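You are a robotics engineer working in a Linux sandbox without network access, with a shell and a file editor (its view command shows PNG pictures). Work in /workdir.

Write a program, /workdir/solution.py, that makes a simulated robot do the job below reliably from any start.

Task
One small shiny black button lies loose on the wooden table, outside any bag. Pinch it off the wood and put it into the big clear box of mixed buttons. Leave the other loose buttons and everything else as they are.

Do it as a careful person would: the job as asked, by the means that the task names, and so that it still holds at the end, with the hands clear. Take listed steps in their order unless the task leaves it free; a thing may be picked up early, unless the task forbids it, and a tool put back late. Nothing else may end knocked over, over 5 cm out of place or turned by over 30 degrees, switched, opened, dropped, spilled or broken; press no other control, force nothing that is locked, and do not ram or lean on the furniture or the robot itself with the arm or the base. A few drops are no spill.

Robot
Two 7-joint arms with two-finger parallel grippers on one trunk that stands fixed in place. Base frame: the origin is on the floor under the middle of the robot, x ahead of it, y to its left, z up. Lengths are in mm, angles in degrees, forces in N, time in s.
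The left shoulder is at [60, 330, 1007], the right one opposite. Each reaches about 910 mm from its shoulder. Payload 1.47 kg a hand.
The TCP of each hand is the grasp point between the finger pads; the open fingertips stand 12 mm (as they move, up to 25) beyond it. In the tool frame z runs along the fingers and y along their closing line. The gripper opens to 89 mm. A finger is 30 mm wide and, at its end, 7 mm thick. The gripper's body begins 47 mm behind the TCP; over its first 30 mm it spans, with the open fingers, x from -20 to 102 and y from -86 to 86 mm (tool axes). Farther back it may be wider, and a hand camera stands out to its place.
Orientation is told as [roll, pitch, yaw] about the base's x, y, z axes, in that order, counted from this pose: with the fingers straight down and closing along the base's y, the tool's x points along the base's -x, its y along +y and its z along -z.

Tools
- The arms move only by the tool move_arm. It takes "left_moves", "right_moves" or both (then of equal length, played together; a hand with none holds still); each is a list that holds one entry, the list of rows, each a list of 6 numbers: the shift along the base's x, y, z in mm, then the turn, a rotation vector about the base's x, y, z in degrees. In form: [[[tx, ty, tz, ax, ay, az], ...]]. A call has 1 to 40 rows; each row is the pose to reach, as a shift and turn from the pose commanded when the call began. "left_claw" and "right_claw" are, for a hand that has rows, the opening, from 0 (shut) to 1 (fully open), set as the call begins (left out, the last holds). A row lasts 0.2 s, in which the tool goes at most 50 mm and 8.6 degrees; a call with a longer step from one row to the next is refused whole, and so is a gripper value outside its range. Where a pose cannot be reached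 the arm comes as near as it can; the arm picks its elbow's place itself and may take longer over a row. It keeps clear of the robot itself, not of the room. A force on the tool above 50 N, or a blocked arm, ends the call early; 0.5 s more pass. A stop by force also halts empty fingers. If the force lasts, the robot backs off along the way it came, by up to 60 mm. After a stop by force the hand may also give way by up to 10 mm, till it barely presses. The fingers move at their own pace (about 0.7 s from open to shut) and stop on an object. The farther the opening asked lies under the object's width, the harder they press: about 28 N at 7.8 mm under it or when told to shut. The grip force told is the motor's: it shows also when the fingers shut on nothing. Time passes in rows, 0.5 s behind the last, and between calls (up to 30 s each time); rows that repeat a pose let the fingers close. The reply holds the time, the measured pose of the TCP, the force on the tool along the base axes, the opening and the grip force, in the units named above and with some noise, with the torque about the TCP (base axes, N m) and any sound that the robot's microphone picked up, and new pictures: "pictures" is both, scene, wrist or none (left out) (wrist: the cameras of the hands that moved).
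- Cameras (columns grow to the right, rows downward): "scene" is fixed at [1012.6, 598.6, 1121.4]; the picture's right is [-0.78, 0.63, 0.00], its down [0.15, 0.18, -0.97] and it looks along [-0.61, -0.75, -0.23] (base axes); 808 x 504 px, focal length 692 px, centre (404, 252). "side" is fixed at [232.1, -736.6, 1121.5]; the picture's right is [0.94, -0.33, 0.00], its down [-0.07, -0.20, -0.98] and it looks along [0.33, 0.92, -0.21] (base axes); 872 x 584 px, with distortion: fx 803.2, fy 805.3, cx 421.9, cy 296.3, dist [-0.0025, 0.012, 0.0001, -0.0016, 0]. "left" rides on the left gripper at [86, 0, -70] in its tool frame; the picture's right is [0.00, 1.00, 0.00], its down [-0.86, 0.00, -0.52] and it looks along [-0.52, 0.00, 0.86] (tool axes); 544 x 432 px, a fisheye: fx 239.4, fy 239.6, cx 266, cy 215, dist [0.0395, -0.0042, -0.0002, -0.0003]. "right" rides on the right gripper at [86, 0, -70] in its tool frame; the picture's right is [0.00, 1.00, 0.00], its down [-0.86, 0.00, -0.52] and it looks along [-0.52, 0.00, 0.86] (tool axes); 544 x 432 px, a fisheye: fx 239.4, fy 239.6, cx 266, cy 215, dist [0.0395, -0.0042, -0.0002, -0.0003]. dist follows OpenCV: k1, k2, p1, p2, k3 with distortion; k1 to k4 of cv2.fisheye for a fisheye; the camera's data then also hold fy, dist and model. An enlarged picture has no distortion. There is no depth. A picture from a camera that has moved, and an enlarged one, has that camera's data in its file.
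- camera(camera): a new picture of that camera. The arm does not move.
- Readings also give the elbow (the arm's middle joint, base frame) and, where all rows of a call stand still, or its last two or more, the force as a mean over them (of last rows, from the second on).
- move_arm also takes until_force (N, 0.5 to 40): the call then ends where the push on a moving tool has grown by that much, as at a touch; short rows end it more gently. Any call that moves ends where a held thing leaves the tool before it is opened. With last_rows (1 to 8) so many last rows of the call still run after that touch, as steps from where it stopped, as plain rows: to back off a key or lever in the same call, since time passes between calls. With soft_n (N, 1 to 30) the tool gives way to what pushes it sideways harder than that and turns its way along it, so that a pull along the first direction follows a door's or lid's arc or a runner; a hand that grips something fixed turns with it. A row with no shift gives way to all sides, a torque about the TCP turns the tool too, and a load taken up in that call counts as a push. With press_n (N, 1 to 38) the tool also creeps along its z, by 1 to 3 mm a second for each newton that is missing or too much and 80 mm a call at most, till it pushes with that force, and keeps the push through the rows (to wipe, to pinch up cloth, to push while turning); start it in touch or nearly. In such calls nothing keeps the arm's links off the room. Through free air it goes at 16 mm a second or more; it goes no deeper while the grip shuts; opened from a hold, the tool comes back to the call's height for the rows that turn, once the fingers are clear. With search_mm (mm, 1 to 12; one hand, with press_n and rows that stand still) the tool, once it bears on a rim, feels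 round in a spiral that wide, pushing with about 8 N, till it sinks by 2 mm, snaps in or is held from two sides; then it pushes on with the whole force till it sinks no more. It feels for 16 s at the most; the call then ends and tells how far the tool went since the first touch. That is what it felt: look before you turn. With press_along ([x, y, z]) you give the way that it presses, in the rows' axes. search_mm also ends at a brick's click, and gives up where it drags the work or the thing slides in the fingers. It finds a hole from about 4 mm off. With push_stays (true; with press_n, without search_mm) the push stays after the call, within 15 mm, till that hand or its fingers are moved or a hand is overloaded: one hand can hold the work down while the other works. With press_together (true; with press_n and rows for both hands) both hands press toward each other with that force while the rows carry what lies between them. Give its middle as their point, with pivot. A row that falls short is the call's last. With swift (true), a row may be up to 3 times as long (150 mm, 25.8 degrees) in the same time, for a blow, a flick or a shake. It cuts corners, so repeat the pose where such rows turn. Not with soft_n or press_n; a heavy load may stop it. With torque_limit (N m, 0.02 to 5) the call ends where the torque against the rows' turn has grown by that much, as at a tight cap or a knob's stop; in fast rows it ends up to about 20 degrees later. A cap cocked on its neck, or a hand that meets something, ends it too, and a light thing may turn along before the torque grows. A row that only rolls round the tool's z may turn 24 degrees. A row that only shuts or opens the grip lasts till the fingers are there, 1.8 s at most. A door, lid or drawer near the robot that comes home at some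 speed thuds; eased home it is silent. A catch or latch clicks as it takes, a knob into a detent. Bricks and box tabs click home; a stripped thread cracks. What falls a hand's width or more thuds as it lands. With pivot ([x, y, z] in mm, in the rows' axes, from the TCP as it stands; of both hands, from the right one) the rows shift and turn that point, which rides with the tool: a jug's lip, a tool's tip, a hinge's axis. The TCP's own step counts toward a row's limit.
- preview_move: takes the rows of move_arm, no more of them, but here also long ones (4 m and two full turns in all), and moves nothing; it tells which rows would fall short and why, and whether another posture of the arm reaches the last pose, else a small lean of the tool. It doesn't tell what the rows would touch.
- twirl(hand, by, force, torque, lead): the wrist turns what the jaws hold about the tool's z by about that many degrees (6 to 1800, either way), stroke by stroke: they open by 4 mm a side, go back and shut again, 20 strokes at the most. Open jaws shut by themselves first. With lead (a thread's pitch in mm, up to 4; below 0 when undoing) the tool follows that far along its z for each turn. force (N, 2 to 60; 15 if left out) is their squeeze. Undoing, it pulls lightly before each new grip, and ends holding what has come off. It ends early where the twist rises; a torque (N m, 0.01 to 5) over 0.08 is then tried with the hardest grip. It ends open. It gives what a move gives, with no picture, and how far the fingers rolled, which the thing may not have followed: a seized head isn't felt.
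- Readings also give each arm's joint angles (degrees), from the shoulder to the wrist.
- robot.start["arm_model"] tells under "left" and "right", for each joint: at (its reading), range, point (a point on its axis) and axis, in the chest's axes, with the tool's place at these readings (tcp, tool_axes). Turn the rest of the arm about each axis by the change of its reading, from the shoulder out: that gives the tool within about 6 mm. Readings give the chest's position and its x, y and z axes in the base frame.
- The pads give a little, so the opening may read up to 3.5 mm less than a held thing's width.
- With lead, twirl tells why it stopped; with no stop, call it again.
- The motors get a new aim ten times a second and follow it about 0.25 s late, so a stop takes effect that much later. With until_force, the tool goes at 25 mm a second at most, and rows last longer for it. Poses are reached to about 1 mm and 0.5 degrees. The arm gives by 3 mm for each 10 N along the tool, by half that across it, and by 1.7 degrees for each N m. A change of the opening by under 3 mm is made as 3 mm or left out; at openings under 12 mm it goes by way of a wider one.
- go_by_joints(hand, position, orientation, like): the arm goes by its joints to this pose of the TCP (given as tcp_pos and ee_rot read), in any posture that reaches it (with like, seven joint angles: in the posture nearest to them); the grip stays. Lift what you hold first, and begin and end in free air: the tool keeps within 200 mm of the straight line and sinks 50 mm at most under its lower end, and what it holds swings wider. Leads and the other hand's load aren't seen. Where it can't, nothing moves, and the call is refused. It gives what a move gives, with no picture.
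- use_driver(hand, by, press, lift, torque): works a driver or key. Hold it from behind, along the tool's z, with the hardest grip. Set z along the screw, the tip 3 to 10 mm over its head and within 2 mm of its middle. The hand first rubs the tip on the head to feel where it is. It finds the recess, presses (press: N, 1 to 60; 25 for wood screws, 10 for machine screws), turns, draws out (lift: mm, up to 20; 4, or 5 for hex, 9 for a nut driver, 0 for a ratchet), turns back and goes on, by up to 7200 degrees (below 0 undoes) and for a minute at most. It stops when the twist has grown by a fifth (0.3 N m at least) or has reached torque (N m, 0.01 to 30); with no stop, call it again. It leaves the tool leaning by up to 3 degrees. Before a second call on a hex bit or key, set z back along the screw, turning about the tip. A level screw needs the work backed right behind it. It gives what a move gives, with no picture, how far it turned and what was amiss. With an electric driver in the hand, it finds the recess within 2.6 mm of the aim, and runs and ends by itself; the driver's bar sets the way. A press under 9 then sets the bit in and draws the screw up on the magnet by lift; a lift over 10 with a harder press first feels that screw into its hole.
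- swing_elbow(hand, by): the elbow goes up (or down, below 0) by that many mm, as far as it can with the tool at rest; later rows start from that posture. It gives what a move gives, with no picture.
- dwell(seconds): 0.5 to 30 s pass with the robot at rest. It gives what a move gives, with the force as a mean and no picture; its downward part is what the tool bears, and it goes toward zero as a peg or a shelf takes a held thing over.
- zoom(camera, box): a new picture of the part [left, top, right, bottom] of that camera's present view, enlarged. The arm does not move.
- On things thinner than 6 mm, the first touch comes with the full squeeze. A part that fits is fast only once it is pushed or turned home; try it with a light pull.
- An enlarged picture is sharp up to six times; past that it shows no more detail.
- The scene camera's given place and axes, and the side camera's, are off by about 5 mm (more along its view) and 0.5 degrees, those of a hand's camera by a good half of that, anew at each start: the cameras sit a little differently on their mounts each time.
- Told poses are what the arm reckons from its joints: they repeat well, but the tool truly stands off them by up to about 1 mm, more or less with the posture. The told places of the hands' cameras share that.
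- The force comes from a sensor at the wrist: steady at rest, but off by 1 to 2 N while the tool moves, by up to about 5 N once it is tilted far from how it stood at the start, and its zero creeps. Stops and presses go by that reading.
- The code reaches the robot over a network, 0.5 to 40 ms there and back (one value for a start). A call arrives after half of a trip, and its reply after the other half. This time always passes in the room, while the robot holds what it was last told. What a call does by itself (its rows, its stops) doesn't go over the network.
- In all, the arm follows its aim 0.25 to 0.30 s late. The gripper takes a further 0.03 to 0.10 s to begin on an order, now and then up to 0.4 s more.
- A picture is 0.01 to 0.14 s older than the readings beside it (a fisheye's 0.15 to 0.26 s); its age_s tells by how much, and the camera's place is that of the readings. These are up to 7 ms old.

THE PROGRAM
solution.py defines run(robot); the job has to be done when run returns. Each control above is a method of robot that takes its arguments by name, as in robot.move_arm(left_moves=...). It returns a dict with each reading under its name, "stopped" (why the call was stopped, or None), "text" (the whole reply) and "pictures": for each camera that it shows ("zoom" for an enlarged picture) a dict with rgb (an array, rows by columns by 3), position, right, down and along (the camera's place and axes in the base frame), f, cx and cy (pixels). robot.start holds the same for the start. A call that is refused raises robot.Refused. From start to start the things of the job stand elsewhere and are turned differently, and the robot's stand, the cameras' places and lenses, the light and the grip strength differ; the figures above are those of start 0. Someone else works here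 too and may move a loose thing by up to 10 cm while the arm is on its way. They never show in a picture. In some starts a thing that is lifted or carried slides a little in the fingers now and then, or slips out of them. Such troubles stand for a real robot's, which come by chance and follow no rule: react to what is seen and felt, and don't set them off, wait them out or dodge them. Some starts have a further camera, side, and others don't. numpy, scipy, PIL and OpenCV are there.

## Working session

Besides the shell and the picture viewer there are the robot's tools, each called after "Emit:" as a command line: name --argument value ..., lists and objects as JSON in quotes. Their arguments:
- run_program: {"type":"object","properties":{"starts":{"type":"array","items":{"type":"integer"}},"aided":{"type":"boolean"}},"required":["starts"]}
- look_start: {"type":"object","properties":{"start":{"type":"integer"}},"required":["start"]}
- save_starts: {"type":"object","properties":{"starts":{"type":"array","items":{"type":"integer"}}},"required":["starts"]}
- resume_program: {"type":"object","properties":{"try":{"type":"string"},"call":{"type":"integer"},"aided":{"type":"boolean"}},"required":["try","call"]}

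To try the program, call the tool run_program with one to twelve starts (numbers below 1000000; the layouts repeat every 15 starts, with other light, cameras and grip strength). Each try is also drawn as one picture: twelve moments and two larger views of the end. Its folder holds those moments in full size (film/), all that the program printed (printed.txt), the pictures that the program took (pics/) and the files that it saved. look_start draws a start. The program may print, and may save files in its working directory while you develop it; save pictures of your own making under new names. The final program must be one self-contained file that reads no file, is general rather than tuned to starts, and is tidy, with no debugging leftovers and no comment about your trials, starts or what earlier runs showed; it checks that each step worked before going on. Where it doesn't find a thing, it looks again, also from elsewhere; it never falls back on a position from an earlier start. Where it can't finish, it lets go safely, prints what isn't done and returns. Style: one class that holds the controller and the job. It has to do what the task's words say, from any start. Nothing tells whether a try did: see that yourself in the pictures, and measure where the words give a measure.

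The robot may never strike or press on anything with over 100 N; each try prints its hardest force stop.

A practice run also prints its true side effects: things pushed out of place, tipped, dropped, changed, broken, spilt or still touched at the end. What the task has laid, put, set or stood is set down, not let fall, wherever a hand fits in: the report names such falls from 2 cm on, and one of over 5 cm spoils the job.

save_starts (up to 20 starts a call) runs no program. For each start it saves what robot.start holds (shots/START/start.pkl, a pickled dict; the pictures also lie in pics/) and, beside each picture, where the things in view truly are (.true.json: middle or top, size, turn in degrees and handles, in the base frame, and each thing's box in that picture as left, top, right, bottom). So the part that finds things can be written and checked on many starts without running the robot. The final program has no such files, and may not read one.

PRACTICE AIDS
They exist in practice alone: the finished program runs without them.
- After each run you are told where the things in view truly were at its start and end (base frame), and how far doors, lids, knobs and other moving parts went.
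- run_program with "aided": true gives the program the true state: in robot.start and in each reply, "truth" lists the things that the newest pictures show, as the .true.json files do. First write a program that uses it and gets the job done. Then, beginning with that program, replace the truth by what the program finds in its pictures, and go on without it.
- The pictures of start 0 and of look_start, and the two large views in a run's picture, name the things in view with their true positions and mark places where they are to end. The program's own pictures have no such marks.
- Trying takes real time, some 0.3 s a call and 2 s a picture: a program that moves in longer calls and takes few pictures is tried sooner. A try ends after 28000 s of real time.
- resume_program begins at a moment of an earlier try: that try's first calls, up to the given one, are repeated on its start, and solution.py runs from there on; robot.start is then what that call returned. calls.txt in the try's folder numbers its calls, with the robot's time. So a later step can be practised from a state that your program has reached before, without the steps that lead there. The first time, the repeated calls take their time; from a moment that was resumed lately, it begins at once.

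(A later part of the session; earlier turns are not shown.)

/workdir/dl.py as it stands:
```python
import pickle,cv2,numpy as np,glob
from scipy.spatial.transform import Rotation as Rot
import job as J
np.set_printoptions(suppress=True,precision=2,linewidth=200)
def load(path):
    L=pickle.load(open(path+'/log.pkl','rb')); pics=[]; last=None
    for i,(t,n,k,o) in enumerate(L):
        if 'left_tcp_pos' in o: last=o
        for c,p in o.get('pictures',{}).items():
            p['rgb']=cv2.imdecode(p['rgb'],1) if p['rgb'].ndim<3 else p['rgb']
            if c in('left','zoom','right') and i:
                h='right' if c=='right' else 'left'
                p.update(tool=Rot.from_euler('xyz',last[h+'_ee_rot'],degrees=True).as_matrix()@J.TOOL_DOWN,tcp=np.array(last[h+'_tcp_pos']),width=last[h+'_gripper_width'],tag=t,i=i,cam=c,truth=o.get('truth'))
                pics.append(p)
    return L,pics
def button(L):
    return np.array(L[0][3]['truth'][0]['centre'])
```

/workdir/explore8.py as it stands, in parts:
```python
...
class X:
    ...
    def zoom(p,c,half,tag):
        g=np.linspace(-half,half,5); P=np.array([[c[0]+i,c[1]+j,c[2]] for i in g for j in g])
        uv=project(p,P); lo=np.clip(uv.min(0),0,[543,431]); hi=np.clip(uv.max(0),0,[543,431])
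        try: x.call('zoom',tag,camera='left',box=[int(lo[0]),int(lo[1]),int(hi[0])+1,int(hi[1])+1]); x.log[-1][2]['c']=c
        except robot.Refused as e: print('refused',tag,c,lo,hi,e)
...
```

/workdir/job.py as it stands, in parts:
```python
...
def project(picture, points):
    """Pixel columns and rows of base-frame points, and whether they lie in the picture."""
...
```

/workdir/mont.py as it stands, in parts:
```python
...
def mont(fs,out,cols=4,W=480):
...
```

Emit:
run_program --starts '[40,41,42,43,44,45,46,47,48,49,50,51]' --aided true

```text
start 40: the program ran to its end; ended at 160 s after 80 calls; force stops 0; side effects: none; picture: runs/028_start40/film.png
truly, at the start (base frame, mm): small button middle [428.0, 274.0, 741.0], turned 79.0 degrees; button box middle [722.0, 0.0, 779.0], turned -44.0 degrees; baseball cap middle [577.0, 387.0, 768.0]; zip bag middle [581.0, 195.0, 740.0]; large button middle [608.0, 114.0, 742.0], turned 52.0 degrees
truly, at the end (base frame, mm): small button middle [720.0, 47.0, 784.0], turned 124.0 degrees; button box middle [722.0, 0.0, 779.0], turned -44.0 degrees; zip bag middle [581.0, 195.0, 740.0]; large button middle [608.0, 114.0, 742.0], turned 52.0 degrees; large button middle [625.0, 142.0, 742.0], turned 12.0 degrees; large button middle [652.0, 158.0, 742.0], turned -28.0 degrees; small button middle [692.0, 179.0, 741.0], turned 79.0 degrees; baseball cap middle [577.0, 387.0, 768.0]; zip bag middle [720.0, 204.0, 741.0]; zip bag middle [776.0, 195.0, 743.0]; large button middle [778.0, 110.0, 742.0], turned 110.0 degrees; zip bag middle [752.0, 262.0, 740.0]; zip bag middle [752.0, 280.0, 741.0]; bag of large cream buttons middle [822.0, 154.0, 753.0], turned -45.0 degrees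; zip bag middle [783.0, 306.0, 742.0]; bag of blue buttons middle [839.0, 188.0, 746.0], turned -45.0 degrees
Done: the black button is in the box.
top=71 ...! .top=63 pinch:ok carry:ok set_down:ok(63) ....table_is_clear:ok

start 41: the program ran to its end; ended at 119 s after 81 calls; force stops 0; side effects: none; picture: runs/028_start41/film.png
truly, at the start (base frame, mm): small button middle [455.0, 189.0, 741.0], turned 50.0 degrees; button box middle [722.0, -70.0, 779.0], turned -44.0 degrees; baseball cap middle [577.0, 317.0, 768.0]; zip bag middle [581.0, 124.0, 740.0]; large button middle [625.0, 71.0, 742.0], turned 12.0 degrees; large button middle [608.0, 44.0, 742.0], turned 52.0 degrees; large button middle [652.0, 87.0, 742.0], turned -28.0 degrees; small button middle [692.0, 109.0, 741.0], turned 79.0 degrees; zip bag middle [720.0, 133.0, 741.0]; zip bag middle [752.0, 209.0, 741.0]
truly, at the end (base frame, mm): small button middle [725.0, -53.0, 787.0], turned 24.0 degrees; button box middle [722.0, -70.0, 779.0], turned -44.0 degrees; zip bag middle [581.0, 124.0, 740.0]; baseball cap middle [577.0, 317.0, 768.0]; large button middle [625.0, 71.0, 742.0], turned 12.0 degrees; large button middle [608.0, 44.0, 742.0], turned 52.0 degrees; large button middle [652.0, 87.0, 742.0], turned -28.0 degrees; small button middle [692.0, 109.0, 741.0], turned 79.0 degrees; zip bag middle [720.0, 133.0, 741.0]; zip bag middle [752.0, 191.0, 740.0]; zip bag middle [752.0, 209.0, 741.0]; zip bag middle [776.0, 124.0, 743.0]; zip bag middle [783.0, 235.0, 742.0]; large button middle [778.0, 40.0, 742.0], turned 110.0 degrees; bag of large cream buttons middle [822.0, 84.0, 753.0], turned -45.0 degrees; bag of a few white buttons middle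 [802.0, 285.0, 743.0], turned -45.0 degrees
Done: the black button is in the box.
top=72 ...! .top=64 pinch:ok carry:ok set_down:ok(64) .table_is_clear:ok

start 42: the program ran to its end; ended at 136 s after 87 calls; force stops 0; side effects: none; picture: runs/028_start42/film.png
truly, at the start (base frame, mm): small button middle [538.0, 53.0, 741.0], turned -79.0 degrees; button box middle [722.0, -71.0, 779.0], turned -44.0 degrees; large button middle [608.0, 43.0, 742.0], turned 52.0 degrees; large button middle [625.0, 71.0, 742.0], turned 12.0 degrees; baseball cap middle [578.0, 316.0, 768.0]; zip bag middle [581.0, 124.0, 740.0]
truly, at the end (base frame, mm): small button middle [720.0, -77.0, 795.0], turned -89.0 degrees; button box middle [722.0, -71.0, 779.0], turned -44.0 degrees; zip bag middle [581.0, 124.0, 740.0]; baseball cap middle [578.0, 316.0, 768.0]; large button middle [625.0, 71.0, 742.0], turned 12.0 degrees; large button middle [608.0, 43.0, 742.0], turned 52.0 degrees; large button middle [652.0, 87.0, 742.0], turned -28.0 degrees; small button middle [692.0, 108.0, 741.0], turned 79.0 degrees; zip bag middle [720.0, 133.0, 741.0]; zip bag middle [752.0, 191.0, 740.0]; zip bag middle [752.0, 209.0, 741.0]; zip bag middle [776.0, 124.0, 743.0]; zip bag middle [784.0, 235.0, 742.0]; large button middle [778.0, 39.0, 742.0], turned 110.0 degrees; bag of large cream buttons middle [822.0, 83.0, 753.0], turned -45.0 degrees; bag of a few white buttons middle [803.0, 285.0, 743.0], turned -45.0 degrees
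Done: the black button is in the box.
top=68 ....! .top=64 pinch:ok carry:ok set_down:ok(64) ..table_is_clear:ok

start 43: the program ran to its end; ended at 166 s after 166 calls; force stops 0; side effects: none; picture: runs/028_start43/film.png
truly, at the start (base frame, mm): small button middle [401.0, 169.0, 741.0], turned -130.0 degrees; button box middle [687.0, -106.0, 779.0], turned -44.0 degrees; baseball cap middle [542.0, 281.0, 768.0]; zip bag middle [546.0, 89.0, 740.0]; large button middle [590.0, 36.0, 742.0], turned 12.0 degrees; large button middle [616.0, 52.0, 742.0], turned -28.0 degrees; large button middle [573.0, 8.0, 742.0], turned 52.0 degrees; small button middle [656.0, 73.0, 741.0], turned 79.0 degrees; zip bag middle [685.0, 98.0, 741.0]; zip bag middle [716.0, 174.0, 741.0]; zip bag middle [716.0, 156.0, 740.0]
truly, at the end (base frame, mm): small button middle [701.0, -80.0, 798.0], turned -29.0 degrees; button box middle [687.0, -106.0, 779.0], turned -44.0 degrees; large button middle [573.0, 8.0, 742.0], turned 52.0 degrees; large button middle [590.0, 36.0, 742.0], turned 12.0 degrees; zip bag middle [546.0, 89.0, 740.0]; large button middle [616.0, 52.0, 742.0], turned -28.0 degrees; small button middle [656.0, 73.0, 741.0], turned 79.0 degrees; zip bag middle [685.0, 98.0, 741.0]; large button middle [743.0, 4.0, 742.0], turned 110.0 degrees; baseball cap middle [542.0, 281.0, 768.0]; zip bag middle [741.0, 89.0, 743.0]; zip bag middle [716.0, 156.0, 740.0]; bag of large cream buttons middle [787.0, 48.0, 753.0], turned -45.0 degrees; zip bag middle [716.0, 174.0, 741.0]; bag of blue buttons middle [804.0, 82.0, 746.0], turned -45.0 degrees; zip bag middle [748.0, 200.0, 742.0]
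The button slipped out over the box and is nowhere on the table.
Done: the black button is in the box.
top=72 ....! .top=65 pinch:ok carry:NO(h=74 w=0.0 out=-77 heap=65.0) ..

start 44: the program ran to its end; ended at 226 s after 164 calls; force stops 0; side effects: none; picture: runs/028_start44/film.png
truly, at the start (base frame, mm): small button middle [421.0, 186.0, 741.0], turned -65.0 degrees; button box middle [722.0, -70.0, 779.0], turned -44.0 degrees; baseball cap middle [577.0, 317.0, 768.0]; zip bag middle [581.0, 124.0, 740.0]; large button middle [625.0, 71.0, 742.0], turned 12.0 degrees; large button middle [608.0, 44.0, 742.0], turned 52.0 degrees; large button middle [652.0, 87.0, 742.0], turned -28.0 degrees; small button middle [692.0, 109.0, 741.0], turned 79.0 degrees
truly, at the end (base frame, mm): small button middle [687.0, -26.0, 780.0], turned -6.0 degrees; button box middle [722.0, -70.0, 779.0], turned -44.0 degrees; zip bag middle [581.0, 124.0, 740.0]; baseball cap middle [577.0, 317.0, 768.0]; large button middle [625.0, 71.0, 742.0], turned 12.0 degrees; large button middle [609.0, 44.0, 742.0], turned 52.0 degrees; large button middle [652.0, 87.0, 742.0], turned -28.0 degrees; small button middle [692.0, 109.0, 741.0], turned 79.0 degrees; zip bag middle [720.0, 133.0, 741.0]; zip bag middle [752.0, 191.0, 740.0]; zip bag middle [752.0, 209.0, 741.0]; zip bag middle [776.0, 124.0, 743.0]; zip bag middle [783.0, 235.0, 742.0]; large button middle [778.0, 40.0, 742.0], turned 110.0 degrees; bag of large cream buttons middle [822.0, 84.0, 753.0], turned -45.0 degrees; bag of a few white buttons middle [802.0, 285.0, 743.0], turned -45.0 degrees
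Done: the black button is in the box.
top=69 ......! .top=63 pinch:ok carry:NO(h=66 w=0.0 out=48 heap=63.0) pinch:NO(h=13 w=24.0 out=59 heap=63.0) pinch:NO(h=12 w=24.0 out=59 heap=63.0) pinch:NO(h=13 w=24.0 out=58 heap=63.0) pinch:ok carry:ok set_down:ok(63) ..table_is_clear:ok

start 45: the program ran to its end; ended at 194 s after 96 calls; force stops 0; side effects: none; picture: runs/028_start45/film.png
truly, at the start (base frame, mm): small button middle [443.0, 164.0, 741.0], turned 13.0 degrees; button box middle [652.0, -70.0, 779.0], turned -44.0 degrees; baseball cap middle [507.0, 317.0, 768.0]; large button middle [538.0, 44.0, 742.0], turned 52.0 degrees; zip bag middle [511.0, 124.0, 740.0]
truly, at the end (base frame, mm): small button middle [662.0, -3.0, 766.0], turned -32.0 degrees; button box middle [652.0, -70.0, 779.0], turned -44.0 degrees; zip bag middle [511.0, 124.0, 740.0]; large button middle [581.0, 87.0, 742.0], turned -28.0 degrees; large button middle [554.0, 71.0, 742.0], turned 12.0 degrees; baseball cap middle [507.0, 317.0, 768.0]; small button middle [621.0, 109.0, 741.0], turned 79.0 degrees; large button middle [538.0, 44.0, 742.0], turned 52.0 degrees; zip bag middle [649.0, 133.0, 741.0]; zip bag middle [681.0, 191.0, 740.0]; zip bag middle [681.0, 209.0, 741.0]; zip bag middle [705.0, 124.0, 743.0]; zip bag middle [713.0, 235.0, 742.0]; large button middle [708.0, 40.0, 742.0], turned 110.0 degrees; bag of large cream buttons middle [751.0, 84.0, 753.0], turned -45.0 degrees; bag of blue buttons middle [769.0, 117.0, 746.0], turned -45.0 degrees
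Done: the black button is in the box.
top=72 ......! .top=69 pinch:ok carry:ok set_down:ok(69) .....table_is_clear:ok

start 46: the program ran to its end; ended at 128 s after 85 calls; force stops 0; side effects: none; picture: runs/028_start46/film.png
truly, at the start (base frame, mm): small button middle [395.0, 206.0, 741.0], turned 1.0 degrees; button box middle [652.0, -70.0, 779.0], turned -44.0 degrees; baseball cap middle [507.0, 317.0, 768.0]; zip bag middle [511.0, 124.0, 740.0]; large button middle [538.0, 44.0, 742.0], turned 52.0 degrees; large button middle [554.0, 71.0, 742.0], turned 12.0 degrees; large button middle [581.0, 87.0, 742.0], turned -28.0 degrees
truly, at the end (base frame, mm): small button middle [677.0, -53.0, 800.0], turned 68.0 degrees; button box middle [652.0, -70.0, 779.0], turned -44.0 degrees; zip bag middle [511.0, 124.0, 740.0]; large button middle [581.0, 87.0, 742.0], turned -28.0 degrees; large button middle [554.0, 71.0, 742.0], turned 12.0 degrees; baseball cap middle [507.0, 317.0, 768.0]; small button middle [621.0, 109.0, 741.0], turned 79.0 degrees; large button middle [538.0, 44.0, 742.0], turned 52.0 degrees; zip bag middle [649.0, 133.0, 741.0]; zip bag middle [681.0, 191.0, 740.0]; zip bag middle [681.0, 209.0, 741.0]; zip bag middle [705.0, 124.0, 743.0]; zip bag middle [713.0, 235.0, 742.0]; large button middle [708.0, 40.0, 742.0], turned 110.0 degrees; bag of large cream buttons middle [751.0, 84.0, 753.0], turned -45.0 degrees; bag of blue buttons middle [769.0, 117.0, 746.0], turned -45.0 degrees
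Done: the black button is in the box.
top=67 ....! .top=61 pinch:ok carry:ok set_down:ok(61) .table_is_clear:ok

start 47: the program ran to its end; ended at 161 s after 171 calls; force stops 0; side effects: button black on the floor; picture: runs/028_start47/film.png
truly, at the start (base frame, mm): small button middle [536.0, 95.0, 741.0], turned 137.0 degrees; button box middle [722.0, -70.0, 779.0], turned -44.0 degrees; baseball cap middle [577.0, 317.0, 768.0]; large button middle [608.0, 44.0, 742.0], turned 52.0 degrees
truly, at the end (base frame, mm): small button middle [207.0, -407.0, 1.0], turned -123.0 degrees; button box middle [722.0, -70.0, 779.0], turned -44.0 degrees; large button middle [608.0, 44.0, 742.0], turned 52.0 degrees; large button middle [625.0, 71.0, 742.0], turned 12.0 degrees; zip bag middle [581.0, 124.0, 740.0]; large button middle [652.0, 87.0, 742.0], turned -28.0 degrees; small button middle [692.0, 109.0, 741.0], turned 79.0 degrees; zip bag middle [720.0, 133.0, 741.0]; large button middle [778.0, 40.0, 742.0], turned 110.0 degrees; baseball cap middle [577.0, 317.0, 768.0]; zip bag middle [776.0, 124.0, 743.0]; bag of large cream buttons middle [822.0, 84.0, 753.0], turned -45.0 degrees; zip bag middle [752.0, 191.0, 740.0]; zip bag middle [752.0, 209.0, 741.0]
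Not done: the black button is not in the box, since it was heard to fall and was not found again.
top=71 .....! .top=64 pinch:ok carry:ok set_down:ok(64) .table_is_clear:NO(h=275 w=24.4 out=162 heap=64.0)

start 48: the program ran to its end; ended at 144 s after 90 calls; force stops 0; side effects: none; picture: runs/028_start48/film.png
truly, at the start (base frame, mm): small button middle [439.0, 176.0, 741.0], turned 110.0 degrees; button box middle [687.0, -35.0, 779.0], turned -44.0 degrees; large button middle [573.0, 79.0, 742.0], turned 52.0 degrees; large button middle [590.0, 107.0, 742.0], turned 12.0 degrees; large button middle [616.0, 122.0, 742.0], turned -28.0 degrees; zip bag middle [546.0, 160.0, 740.0]; baseball cap middle [542.0, 352.0, 768.0]; small button middle [656.0, 144.0, 741.0], turned 79.0 degrees
truly, at the end (base frame, mm): small button middle [654.0, 6.0, 796.0], turned 102.0 degrees; button box middle [687.0, -35.0, 779.0], turned -44.0 degrees; zip bag middle [546.0, 160.0, 740.0]; large button middle [590.0, 107.0, 742.0], turned 12.0 degrees; large button middle [573.0, 79.0, 742.0], turned 52.0 degrees; large button middle [616.0, 122.0, 742.0], turned -28.0 degrees; small button middle [656.0, 144.0, 741.0], turned 79.0 degrees; baseball cap middle [542.0, 352.0, 768.0]; zip bag middle [685.0, 169.0, 741.0]; zip bag middle [716.0, 227.0, 740.0]; zip bag middle [716.0, 244.0, 741.0]; zip bag middle [741.0, 159.0, 743.0]; large button middle [743.0, 75.0, 742.0], turned 110.0 degrees; bag of large cream buttons middle [787.0, 119.0, 753.0], turned -45.0 degrees; zip bag middle [748.0, 271.0, 742.0]; bag of blue buttons middle [804.0, 152.0, 746.0], turned -45.0 degrees
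Done: the black button is in the box.
top=69 .....! .top=60 pinch:ok carry:ok set_down:ok(60) ..table_is_clear:ok

start 49: the program ran to its end; ended at 135 s after 89 calls; force stops 0; side effects: none; picture: runs/028_start49/film.png
truly, at the start (base frame, mm): small button middle [474.0, 209.0, 741.0], turned -42.0 degrees; button box middle [722.0, -70.0, 779.0], turned -44.0 degrees; baseball cap middle [577.0, 317.0, 768.0]; zip bag middle [581.0, 124.0, 740.0]; large button middle [625.0, 71.0, 742.0], turned 12.0 degrees; large button middle [652.0, 87.0, 742.0], turned -28.0 degrees; large button middle [608.0, 44.0, 742.0], turned 52.0 degrees; small button middle [692.0, 109.0, 741.0], turned 79.0 degrees; zip bag middle [720.0, 133.0, 741.0]; zip bag middle [752.0, 209.0, 741.0]; zip bag middle [752.0, 191.0, 740.0]; zip bag middle [783.0, 235.0, 742.0]; bag of a few white buttons middle [802.0, 285.0, 743.0], turned -45.0 degrees
truly, at the end (base frame, mm): small button middle [698.0, -1.0, 785.0], turned 47.0 degrees; button box middle [722.0, -70.0, 779.0], turned -44.0 degrees; zip bag middle [581.0, 124.0, 740.0]; baseball cap middle [577.0, 317.0, 768.0]; large button middle [625.0, 71.0, 742.0], turned 12.0 degrees; large button middle [608.0, 44.0, 742.0], turned 52.0 degrees; large button middle [652.0, 87.0, 742.0], turned -28.0 degrees; small button middle [692.0, 109.0, 741.0], turned 79.0 degrees; zip bag middle [720.0, 133.0, 741.0]; zip bag middle [752.0, 191.0, 740.0]; zip bag middle [752.0, 209.0, 741.0]; zip bag middle [776.0, 124.0, 743.0]; zip bag middle [783.0, 235.0, 742.0]; large button middle [778.0, 40.0, 742.0], turned 110.0 degrees; bag of large cream buttons middle [822.0, 84.0, 753.0], turned -45.0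 degrees; bag of a few white buttons middle [802.0, 285.0, 743.0], turned -45.0 degrees
Done: the black button is in the box.
top=73 ......! .top=66 pinch:ok carry:ok set_down:ok(66) .table_is_clear:ok

start 50: the program ran to its end; ended at 136 s after 86 calls; force stops 0; side effects: none; picture: runs/028_start50/film.png
truly, at the start (base frame, mm): small button middle [415.0, 275.0, 741.0], turned 134.0 degrees; button box middle [722.0, 0.0, 779.0], turned -44.0 degrees; large button middle [608.0, 114.0, 742.0], turned 52.0 degrees; large button middle [625.0, 142.0, 742.0], turned 12.0 degrees; baseball cap middle [577.0, 387.0, 768.0]; zip bag middle [581.0, 195.0, 740.0]; large button middle [652.0, 158.0, 742.0], turned -28.0 degrees; small button middle [692.0, 179.0, 741.0], turned 79.0 degrees
truly, at the end (base frame, mm): small button middle [697.0, 34.0, 796.0], turned -62.0 degrees; button box middle [722.0, 0.0, 779.0], turned -44.0 degrees; zip bag middle [581.0, 195.0, 740.0]; large button middle [608.0, 114.0, 742.0], turned 52.0 degrees; large button middle [625.0, 142.0, 742.0], turned 12.0 degrees; large button middle [652.0, 158.0, 742.0], turned -28.0 degrees; small button middle [692.0, 179.0, 741.0], turned 79.0 degrees; baseball cap middle [577.0, 387.0, 768.0]; zip bag middle [720.0, 204.0, 741.0]; zip bag middle [776.0, 195.0, 743.0]; large button middle [778.0, 110.0, 742.0], turned 110.0 degrees; zip bag middle [752.0, 262.0, 740.0]; zip bag middle [752.0, 280.0, 741.0]; bag of large cream buttons middle [822.0, 154.0, 753.0], turned -45.0 degrees; zip bag middle [783.0, 306.0, 742.0]; bag of blue buttons middle [839.0, 188.0, 746.0], turned -45.0 degrees
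Done: the black button is in the box.
top=71 ....! .top=63 pinch:ok carry:ok set_down:ok(63) ..table_is_clear:ok

start 51: the program ran to its end; ended at 171 s after 178 calls; force stops 0; side effects: small button was let fall 4 cm into its place; picture: runs/028_start51/film.png
truly, at the start (base frame, mm): small button middle [641.0, 251.0, 741.0], turned 159.0 degrees; button box middle [687.0, -35.0, 779.0], turned -44.0 degrees; baseball cap middle [542.0, 352.0, 768.0]; zip bag middle [546.0, 160.0, 740.0]; large button middle [590.0, 107.0, 742.0], turned 12.0 degrees; large button middle [616.0, 122.0, 742.0], turned -28.0 degrees; large button middle [573.0, 79.0, 742.0], turned 52.0 degrees; small button middle [656.0, 144.0, 741.0], turned 79.0 degrees; zip bag middle [685.0, 169.0, 741.0]; zip bag middle [716.0, 244.0, 741.0]
truly, at the end (base frame, mm): small button middle [650.0, 16.0, 773.0], turned -86.0 degrees; button box middle [687.0, -35.0, 779.0], turned -44.0 degrees; large button middle [573.0, 79.0, 742.0], turned 52.0 degrees; large button middle [590.0, 107.0, 742.0], turned 12.0 degrees; zip bag middle [546.0, 160.0, 740.0]; large button middle [616.0, 122.0, 742.0], turned -28.0 degrees; small button middle [656.0, 144.0, 741.0], turned 79.0 degrees; zip bag middle [685.0, 169.0, 741.0]; large button middle [743.0, 75.0, 742.0], turned 110.0 degrees; zip bag middle [741.0, 159.0, 743.0]; bag of large cream buttons middle [787.0, 119.0, 753.0], turned -45.0 degrees; zip bag middle [716.0, 227.0, 740.0]; baseball cap middle [542.0, 352.0, 768.0]; zip bag middle [716.0, 244.0, 741.0]; bag of small yellow buttons middle [843.0, 74.0, 752.0], turned -45.0 degrees
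The button slipped out over the box and is nowhere on the table.
Done: the black button is in the box.
top=70 ....! .top=63 pinch:ok carry:NO(h=72 w=0.0 out=-83 heap=63.0) ..
```

```bash
cd /workdir; grep -vE "scan|>> (route|fit_box)" runs/028_start47/log.txt | sed -n '/>> pinch True/,$p' | cut -c1-200 | head -30; python3 - <<'EOF'
import pickle
L=pickle.load(open('/workdir/runs/028_start47/log.pkl','rb'))
print([(i,t[-28:],o.get('heard'),o.get('time_s')) for i,(t,n,k,o) in enumerate(L) if o.get('heard')])
EOF
ls runs/028_start47/film
```

```text
   >> pinch True h=0 w=12.0 out=121 heap=64.0
68 w/carry/follow_box/look dwell  96.1  [536.0, 95.6, 766.0] 45.0 [-0.2, 0.0, 3.0] 12.0 27.7 
69 w/carry/follow_box/look camera  None       [([536.0, 95.0, 742.0], 2)]
70 w/carry move_arm 13 100.6  [718.0, -63.0, 842.7] 45.6 [-0.1, 0.0, 0.0] 12.0 27.8 
71 w/carry/follow_box/look dwell  101.6  [717.7, -62.9, 842.6] 45.6 [-0.1, 0.0, -0.1] 12.0 27.8 
72 w/carry/follow_box/look camera  None       [([723.0, -66.0, 819.0], 18)]
   >> carry True h=73 w=12.0 out=-84 heap=64.0
73 w/set_down/feel_down move_arm 2 103.8  [718.0, -62.7, 837.0] 45.6 [-0.1, -0.5, -0.3] 12.0 28.4 
74 w/set_down/let_go/stay move_arm 5 105.5  [718.1, -62.7, 837.0] 45.6 [-0.1, -0.4, -0.3] 24.4 0.1 
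75 w/set_down/let_go/rise move_arm 9 107.8  [717.6, -63.1, 861.4] 45.0 [-0.2, -0.3, -0.4] 24.4 0.0 
76 w/set_down/let_go/rise move_arm 1 108.7  [717.6, -62.9, 871.9] 45.5 [-0.2, -0.2, -0.4] 24.4 0.1 
   >> set_down True h=102 w=24.4 out=-84 heap=64.0
77 w/table_is_clear/wait_for_rest/look_from/travel move_arm 8 110.9  [530.4, 150.0, 1040.2] 45.1 [-0.1, -0.2, -0.2] 24.4 0.1 
78 w/table_is_clear/wait_for_rest/look_from/look dwell  111.9  [530.3, 150.0, 1040.4] 45.2 [0.1, -0.1, -0.2] 24.4 0.0 
79 w/table_is_clear/wait_for_rest/look_from/look camera  None       [([691.0, -70.0, 1178.0], 134)]
80 w/table_is_clear/wait_for_rest/look dwell  127.4  [530.3, 149.9, 1040.4] 45.2 [0.1, -0.1, -0.1] 24.4 0.1 
81 w/table_is_clear/wait_for_rest/look camera  None       [([207.0, -407.0, 1.0], 0)]
   >> stirred 0.0 
   >> table_is_clear False h=275 w=24.4 out=162 heap=64.0
82 let_go/stay move_arm 5 128.9  [530.3, 149.9, 1040.4] 45.2 [0.0, -0.1, -0.1] 24.4 0.0 
83 search/sightings/look dwell  129.9  [530.3, 149.9, 1040.4] 45.2 [0.0, -0.1, -0.1] 24.4 0.0 
84 search/sightings/look camera  None       [([207.0, -407.0, 1.0], 0)]
93 search/sightings/look_from/travel move_arm 3 132.4  [649.1, 129.0, 1041.6] 45.2 [0.4, -0.1, -0.1] 24.4 0.1 
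94 search/sightings/look_from/look dwell  133.4  [649.2, 129.3, 1041.6] 45.2 [0.3, -0.1, -0.2] 24.4 0.2 
95 search/sightings/look_from/look camera  None       [([207.0, -407.0, 1.0], 0)]
104 search/sightings/look_from/travel move_arm 3 135.9  [530.3, 150.4, 1038.4] 45.2 [0.2, -0.3, 0.0] 24.4 0.1 
105 search/sightings/look_from/look dwell  136.9  [530.4, 150.4, 1038.5] 45.2 [0.1, -0.4, 0.0] 24.4 0.1 
106 search/sightings/look_from/look camera  None       [([207.0, -407.0, 1.0], 0)]
115 search/sightings/look_from/travel move_arm 6 140.2  [699.6, 329.4, 1040.5] 44.7 [0.1, -0.3, 0.1] 24.4 0.1 
116 search/sightings/look_from/look dwell  141.2  [699.6, 329.5, 1040.5] 44.7 [0.0, -0.3, 0.0] 24.4 0.0 
[(80, '_is_clear/wait_for_rest/look', 'thud, thud', 127.4)]
00_0s.png
01_17s.png
02_29s.png
03_40s.png
04_51s.png
05_75s.png
06_81s.png
07_93s.png
08_108s.png
09_136s.png
10_152s.png
11_161s.png
```

View /workdir/runs/028_start47/film.png

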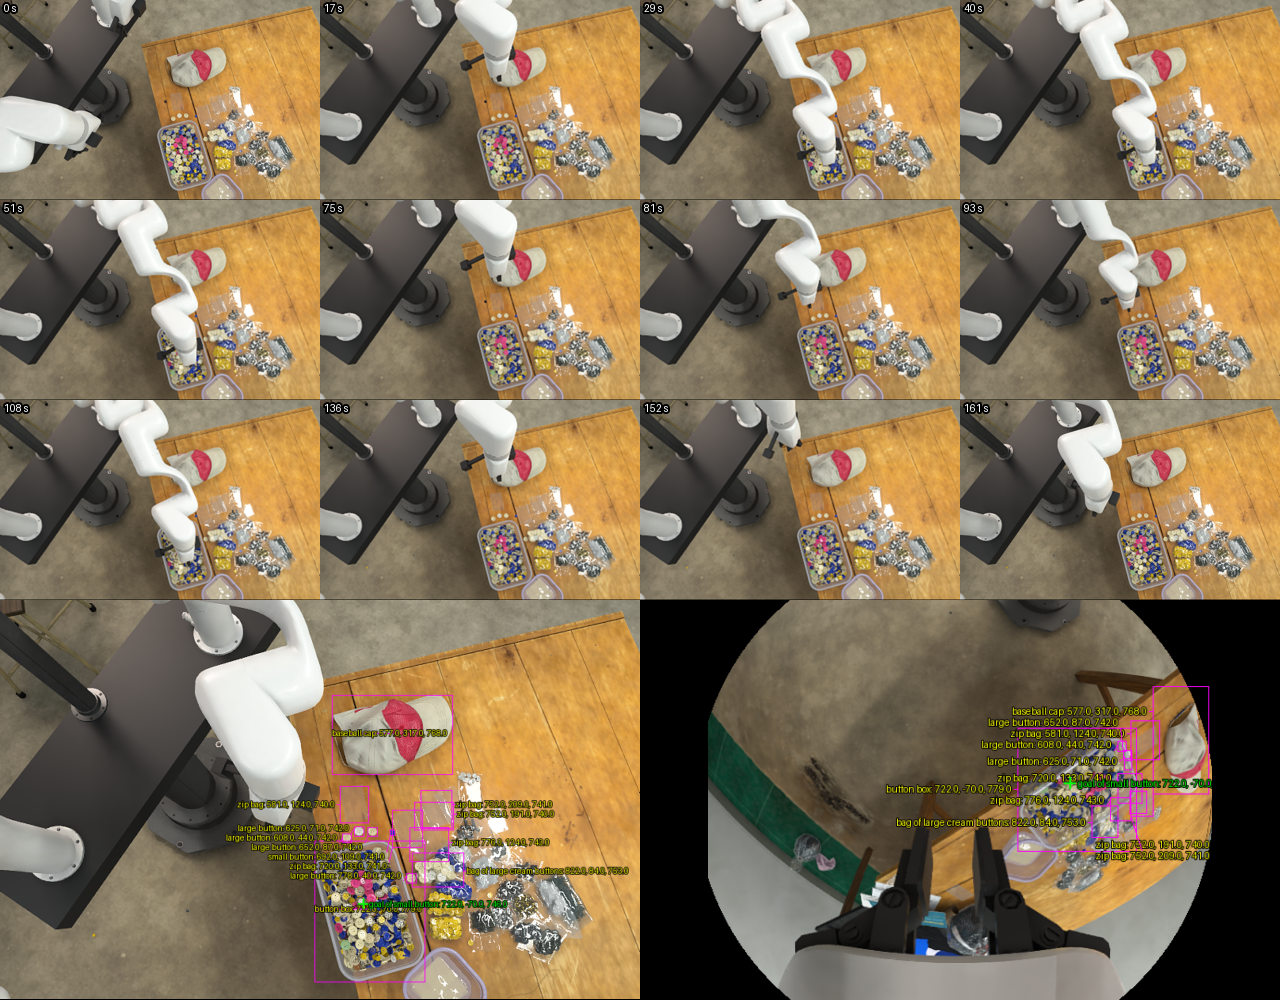

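```bash
cd /workdir; cat > solution.py <<'EOF'
import time, pickle, numpy as np, cv2
def run(robot):
    t0=robot.start.get("time_s"); print("t0",t0); out=[]
    for k in range(26):
        o=robot.camera(camera="left")
        b=[t for t in o["truth"] if t["name"]=="small button" and t["size"][0]==12.0][:1]
        out.append(o["pictures"]["left"])
        print(k,[(x["centre"],x["tilt"]) for x in b], end="; ")
        time.sleep(0.03)
    print(robot.dwell(seconds=0.5)["time_s"])
    pickle.dump(out,open("seq.pkl","wb"))
EOF
sed -n 70,82p runs/028_start47/calls.txt
```

```text
70 100.6 s move_arm
71 101.6 s dwell
72 101.7 s camera
73 103.8 s move_arm
74 105.5 s move_arm
75 107.8 s move_arm
76 108.7 s move_arm
77 110.9 s move_arm
78 111.9 s dwell
79 111.9 s camera
80 127.4 s dwell
81 127.4 s camera
82 128.9 s move_arm
```

Emit:
resume_program --try "028_start47" --call 77 --aided true

```text
start 47: the program ran to its end; ended at 113 s after 27 calls; force stops 0; side effects: button black does not stay where it was left; picture: runs/029_start47/film.png
truly, at the start (base frame, mm): small button middle [536.0, 95.0, 741.0], turned 137.0 degrees; button box middle [722.0, -70.0, 779.0], turned -44.0 degrees; baseball cap middle [577.0, 317.0, 768.0]; large button middle [608.0, 44.0, 742.0], turned 52.0 degrees
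truly, at the end (base frame, mm): small button middle [646.0, -128.0, 1408.0], turned 142.0 degrees; button box middle [722.0, -70.0, 779.0], turned -44.0 degrees; zip bag middle [581.0, 124.0, 740.0]; baseball cap middle [577.0, 317.0, 768.0]; large button middle [625.0, 71.0, 742.0], turned 12.0 degrees; large button middle [608.0, 44.0, 742.0], turned 52.0 degrees; large button middle [652.0, 87.0, 742.0], turned -28.0 degrees; small button middle [692.0, 109.0, 741.0], turned 79.0 degrees; zip bag middle [720.0, 133.0, 741.0]; zip bag middle [752.0, 191.0, 740.0]; zip bag middle [752.0, 209.0, 741.0]; zip bag middle [776.0, 124.0, 743.0]; zip bag middle [783.0, 235.0, 742.0]; large button middle [778.0, 40.0, 742.0], turned 110.0 degrees; bag of large cream buttons middle [822.0, 84.0, 753.0], turned -45.0 degrees; bag of a few white buttons middle [802.0, 285.0, 743.0], turned -45.0 degrees
t0 110.9
0 [([736.0, -27.0, 958.0], 137)]; 1 [([734.0, -27.0, 966.0], 137)]; 2 [([732.0, -26.0, 975.0], 137)]; 3 [([729.0, -27.0, 984.0], 137)]; 4 [([728.0, -27.0, 991.0], 137)]; 5 [([725.0, -28.0, 1002.0], 136)]; 6 [([723.0, -30.0, 1011.0], 136)]; 7 [([721.0, -31.0, 1020.0], 136)]; 8 [([719.0, -33.0, 1028.0], 136)]; 9 [([717.0, -35.0, 1037.0], 136)]; 10 [([716.0, -36.0, 1044.0], 135)]; 11 [([714.0, -39.0, 1055.0], 135)]; 12 [([712.0, -41.0, 1064.0], 135)]; 13 [([711.0, -43.0, 1072.0], 135)]; 14 [([709.0, -45.0, 1081.0], 135)]; 15 [([707.0, -47.0, 1090.0], 135)]; 16 [([706.0, -49.0, 1097.0], 135)]; 17 [([704.0, -52.0, 1108.0], 134)]; 18 [([702.0, -54.0, 1117.0], 134)]; 19 [([701.0, -57.0, 1125.0], 134)]; 20 [([700.0, -58.0, 1132.0], 134)]; 21 [([698.0, -61.0, 1141.0], 134)]; 22 [([696.0, -63.0, 1150.0], 134)]; 23 [([694.0, -66.0, 1161.0], 134)]; 24 [([693.0, -68.0, 1169.0], 134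)]; 25 [([691.0, -70.0, 1178.0], 134)]; 112.9
```

```bash
cd /workdir; cat > t40.py <<'EOF'
import pickle,sys
for r in sys.argv[1:]:
    L=pickle.load(open(f'runs/{r}/log.pkl','rb')); on=False; s=[]
    for i,(t,n,k,o) in enumerate(L):
        on|='set_down' in t or 'let_go' in t
        if on and n in('move_arm','dwell') and len(s)<9:
            b=[x for x in o.get('truth') or [] if x['name']=='small button' and x['size'][0]==12]
            if b: s.append(f"{o['time_s']}:{tuple(int(v) for v in b[0]['centre'])}/{b[0]['tilt']}")
    print(r,' '.join(s))
EOF
python3 t40.py 028_start47 023_start29 028_start45 028_start49 028_start40 028_start41 028_start42 028_start46 028_start48 028_start50 028_start51 028_start43 027_start29 027_start13
```

```text
028_start47 103.8:(724, -66, 814)/19 105.5:(729, -68, 797)/141 107.8:(728, -68, 797)/151 108.7:(728, -69, 796)/155 110.9:(736, -27, 958)/137 111.9:(691, -70, 1178)/134 127.4:(207, -407, 1)/0 128.9:(207, -407, 1)/0 129.9:(207, -407, 1)/0
023_start29 47.3:(677, -73, 814)/5 48.3:(677, -73, 825)/6 49.5:(762, -66, 829)/22 50.5:(761, -66, 828)/22 51.5:(733, -40, 826)/13 52.6:(733, -39, 826)/13 53.8:(737, -78, 827)/18 54.6:(737, -79, 826)/18 56.3:(640, -35, 789)/163
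028_start45 107.0:(653, -58, 814)/1 108.8:(653, -56, 795)/51 111.1:(653, -56, 795)/51 111.9:(653, -56, 795)/50 114.7:(653, -56, 794)/33 115.7:(653, -56, 794)/32 131.3:(648, -59, 798)/142 146.9:(646, -27, 793)/143 162.5:(665, -20, 794)/41
028_start49 109.7:(701, -23, 813)/6 111.4:(699, 0, 788)/112 114.6:(699, -1, 787)/133 115.3:(699, -1, 787)/136 118.0:(699, -1, 786)/144 119.1:(699, -1, 786)/146 134.6:(698, -1, 785)/152
028_start40 89.8:(727, 25, 809)/7 91.6:(721, 35, 803)/96 93.9:(723, 36, 802)/85 94.7:(723, 37, 802)/83 96.8:(723, 38, 801)/76 97.8:(723, 38, 801)/72 113.4:(717, 46, 787)/38 128.9:(718, 47, 787)/52 144.5:(720, 47, 785)/53
028_start41 94.7:(729, -60, 815)/16 96.5:(721, -51, 793)/107 98.8:(721, -51, 793)/105 99.5:(722, -51, 793)/110 101.8:(723, -52, 791)/117 102.8:(724, -52, 791)/115 118.4:(725, -53, 788)/108
028_start42 96.4:(711, -64, 812)/13 98.1:(720, -76, 801)/40 100.5:(720, -77, 796)/55 101.2:(720, -77, 796)/50 103.4:(720, -77, 795)/40 104.4:(720, -77, 795)/39 119.9:(720, -77, 795)/28 135.4:(720, -77, 795)/33
028_start46 103.7:(661, -59, 805)/3 105.4:(678, -56, 801)/111 107.7:(677, -56, 801)/120 108.5:(677, -55, 801)/124 111.2:(677, -54, 800)/136 112.2:(677, -53, 800)/136 127.8:(677, -53, 800)/137
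028_start48 104.0:(647, 5, 804)/0 105.7:(653, 4, 797)/83 108.1:(653, 4, 797)/77 109.0:(653, 4, 797)/73 111.5:(654, 5, 797)/66 112.5:(654, 5, 797)/63 128.0:(654, 6, 796)/27 143.5:(654, 6, 796)/27
028_start50 96.3:(693, 37, 807)/0 98.0:(696, 39, 796)/47 100.5:(696, 40, 795)/46 101.3:(696, 40, 796)/46 103.8:(696, 39, 796)/45 104.8:(696, 40, 796)/44 120.3:(697, 34, 796)/120 135.8:(697, 34, 796)/122
028_start51 104.2:(650, 17, 773)/84 106.7:(649, 16, 773)/74 107.6:(649, 16, 773)/70 109.5:(648, 16, 772)/58 110.5:(648, 16, 772)/54 126.0:(650, 16, 774)/88 141.6:(650, 16, 773)/88 142.6:(650, 16, 773)/88 144.3:(650, 16, 773)/88
028_start43 99.0:(703, -83, 801)/89 101.3:(703, -83, 801)/98 102.0:(702, -82, 801)/104 104.2:(702, -82, 801)/112 105.2:(701, -82, 800)/115 120.7:(700, -80, 798)/119 136.2:(701, -80, 798)/116 137.2:(701, -80, 798)/116 139.7:(701, -80, 798)/116
027_start29 117.9:(689, -32, 810)/5 120.4:(682, -21, 801)/55 122.8:(682, -20, 800)/49 123.5:(682, -20, 800)/46 126.2:(679, -24, 792)/30 127.2:(680, -23, 786)/32 142.8:(680, -24, 790)/38 158.4:(680, -24, 790)/38
027_start13 97.7:(655, -69, 808)/3 99.5:(666, -62, 789)/117 101.8:(666, -62, 788)/117 102.7:(666, -62, 789)/116 104.8:(666, -62, 789)/116 105.9:(666, -62, 789)/116 121.4:(665, -62, 788)/116
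```

```bash
cd /workdir; cat > solution.py <<'EOF'
import time, pickle, numpy as np, cv2
def b(o): return [(tuple(int(v) for v in t["centre"]),t["tilt"]) for t in o["truth"] if t["name"]=="small button" and t["size"][0]==12.0][:1]
def run(robot):
    print("t0",robot.start.get("time_s"),b(robot.start)); out=[]
    for k in range(10):
        o=robot.camera(camera="left"); out.append(o["pictures"]["left"])
        print(k,b(o), end="; ")
        time.sleep(0.25)
    for k in range(6):
        o=robot.dwell(seconds=2.0); print(o["time_s"],b(o), end="; ")
    pickle.dump(out,open("seq.pkl","wb"))
EOF
```

```text
(no output)
```

Emit:
resume_program --try "028_start47" --call 76 --aided true

```text
start 47: the program ran to its end; ended at 126 s after 16 calls; force stops 0; side effects: button black was dropped, not set down; small button was let fall 18 cm into its place; picture: runs/030_start47/film.png
truly, at the start (base frame, mm): small button middle [536.0, 95.0, 741.0], turned 137.0 degrees; button box middle [722.0, -70.0, 779.0], turned -44.0 degrees; baseball cap middle [577.0, 317.0, 768.0]; large button middle [608.0, 44.0, 742.0], turned 52.0 degrees
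truly, at the end (base frame, mm): small button middle [757.0, -39.0, 790.0], turned -127.0 degrees; button box middle [722.0, -70.0, 779.0], turned -44.0 degrees; large button middle [778.0, 40.0, 742.0], turned 110.0 degrees; large button middle [608.0, 44.0, 742.0], turned 52.0 degrees; large button middle [625.0, 71.0, 742.0], turned 12.0 degrees; large button middle [652.0, 87.0, 742.0], turned -28.0 degrees; bag of large cream buttons middle [822.0, 84.0, 753.0], turned -45.0 degrees; small button middle [692.0, 109.0, 741.0], turned 79.0 degrees; bag of small yellow buttons middle [878.0, 39.0, 752.0], turned -45.0 degrees; bag of small yellow buttons middle [892.0, -20.0, 749.0], turned -45.0 degrees; zip bag middle [776.0, 124.0, 743.0]; zip bag middle [720.0, 133.0, 741.0]; bag of blue buttons middle [877.0, 69.0, 748.0], turned -45.0 degrees; new zip bag middle [921.0, -125.0, 745.0]; new zip bag middle [923.0, -122.0, 747.0]; new zip bag middle [924.0, -127.0, 744.0]
t0 108.7 [((728, -69, 796), 155)]
0 [((728, -69, 796), 155)]; 1 [((728, -69, 796), 160)]; 2 [((728, -69, 796), 162)]; 3 [((728, -69, 796), 162)]; 4 [((727, -68, 795), 167)]; 5 [((728, -67, 797), 166)]; 6 [((732, -58, 825), 147)]; 7 [((742, -40, 886), 138)]; 8 [((739, -29, 944), 138)]; 9 [((735, -28, 954), 164)]; 113.8 [((737, -29, 954), 167)]; 116.3 [((739, -30, 954), 169)]; 118.8 [((741, -30, 955), 168)]; 121.3 [((743, -30, 957), 164)]; 123.8 [((756, -35, 910), 103)]; 126.3 [((757, -39, 790), 110)];
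```

```bash
cd /workdir; cat > t41.py <<'EOF'
from dl import *; from mont import mont
S=pickle.load(open('runs/030_start47/seq.pkl','rb'))
pos=[(728,-69,796)]*5+[(728,-67,797),(728,-64,805),(735,-52,840),(742,-38,895),(738,-29,946)]
ims=[]
for k in (0,5,6,7,8,9):
    p=S[k]; c,r,_=J.project(p,np.array(pos[k],float)); c,r=int(np.clip(c,50,494)),int(np.clip(r,50,382))
    im=cv2.resize(p['rgb'][r-50:r+50,c-50:c+50,::-1],(420,420),interpolation=cv2.INTER_CUBIC); cv2.putText(im,str(k),(2,18),0,.6,(0,255,255),2); ims.append(im)
mont(ims,'v/m.png',3,420)
EOF
python3 t41.py
```

```text
(no output)
```

View /workdir/v/m.png

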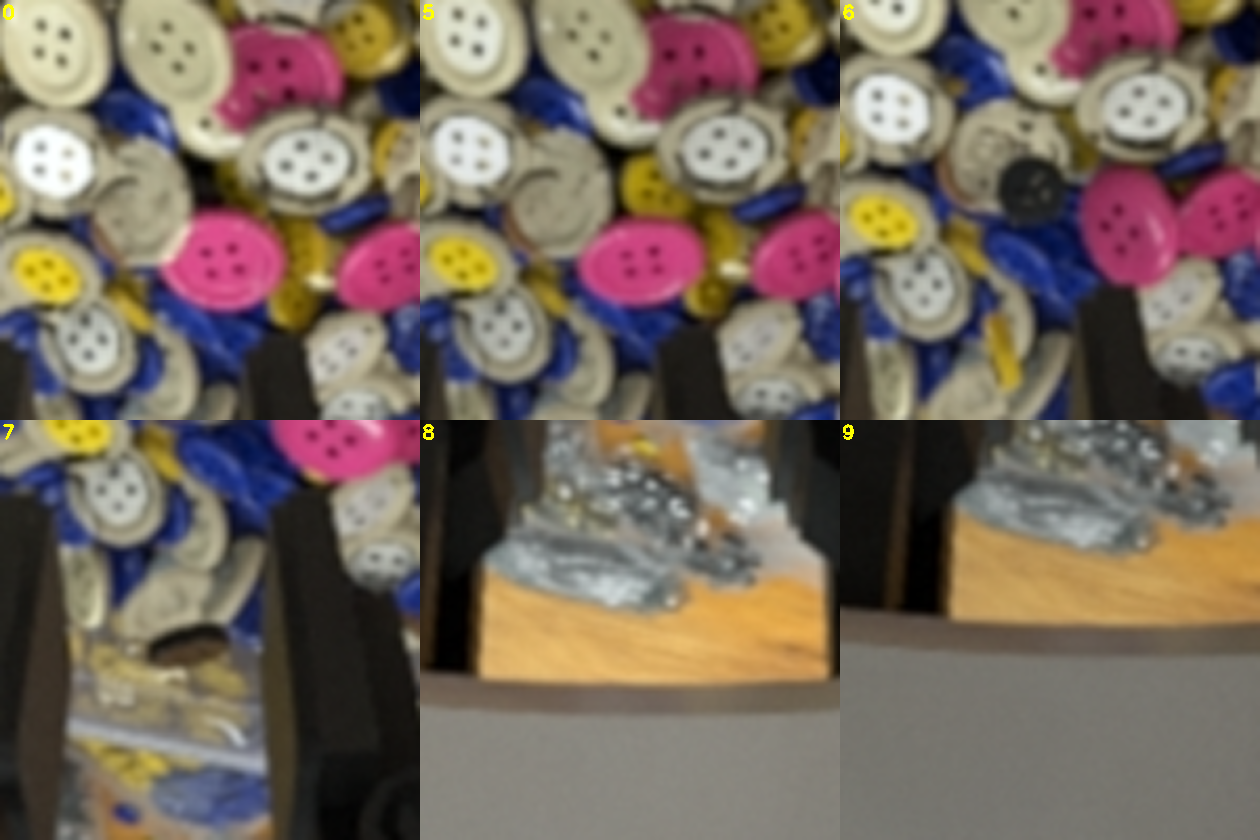

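```bash
cd /workdir; cat > solution.py <<'EOF'
import time, pickle, numpy as np, cv2
def b(o): return [np.array(t["centre"]) for t in o["truth"] if t["name"]=="small button" and t["size"][0]==12.0][0]
def run(robot):
    out=[]
    for k in range(3):
      for cam in ("scene","side"):
        if cam not in robot.start["pictures"] and cam=="side" and k<0: continue
        try: o=robot.camera(camera=cam)
        except robot.Refused: continue
        p=o["pictures"][cam]; d=b(o)-p["position"]
        u=p["cx"]+p["f"]*(d@p["right"])/(d@p["along"]); v=p["cy"]+p["f"]*(d@p["down"])/(d@p["along"])
        try: z=robot.zoom(camera=cam,box=[int(u-40),int(v-40),int(u+40),int(v+40)])
        except robot.Refused as e: print(e); continue
        out.append(z["pictures"]["zoom"]["rgb"]); print(cam,b(o),end="; ")
      time.sleep(0.2)
    cv2.imwrite("fly.png",np.hstack([cv2.resize(i,(300,300)) for i in out])[...,::-1])
EOF
```

```text
(no output)
```

Emit:
resume_program --try "028_start47" --call 77 --aided true

```text
start 47: the program ran to its end; ended at 111 s after 12 calls; force stops 0; side effects: button black does not stay where it was left; picture: runs/031_start47/film.png
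truly, at the start (base frame, mm): small button middle [536.0, 95.0, 741.0], turned 137.0 degrees; button box middle [722.0, -70.0, 779.0], turned -44.0 degrees; baseball cap middle [577.0, 317.0, 768.0]; large button middle [608.0, 44.0, 742.0], turned 52.0 degrees
truly, at the end (base frame, mm): small button middle [706.0, -49.0, 1094.0], turned 152.0 degrees; button box middle [722.0, -70.0, 779.0], turned -44.0 degrees; zip bag middle [581.0, 124.0, 740.0]; baseball cap middle [577.0, 317.0, 768.0]; large button middle [625.0, 71.0, 742.0], turned 12.0 degrees; large button middle [608.0, 44.0, 742.0], turned 52.0 degrees; large button middle [652.0, 87.0, 742.0], turned -28.0 degrees; small button middle [692.0, 109.0, 741.0], turned 79.0 degrees; zip bag middle [720.0, 133.0, 741.0]; zip bag middle [752.0, 191.0, 740.0]; zip bag middle [752.0, 209.0, 741.0]; zip bag middle [776.0, 124.0, 743.0]; zip bag middle [783.0, 235.0, 742.0]; large button middle [778.0, 40.0, 742.0], turned 110.0 degrees; bag of large cream buttons middle [822.0, 84.0, 753.0], turned -45.0 degrees; bag of a few white buttons middle [802.0, 285.0, 743.0], turned -45.0 degrees
scene [736. -27. 958.]; side [734. -27. 966.]; scene [ 721.  -31. 1020.]; side [ 719.  -33. 1028.]; scene [ 709.  -45. 1081.]; side [ 708.  -47. 1088.];
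```

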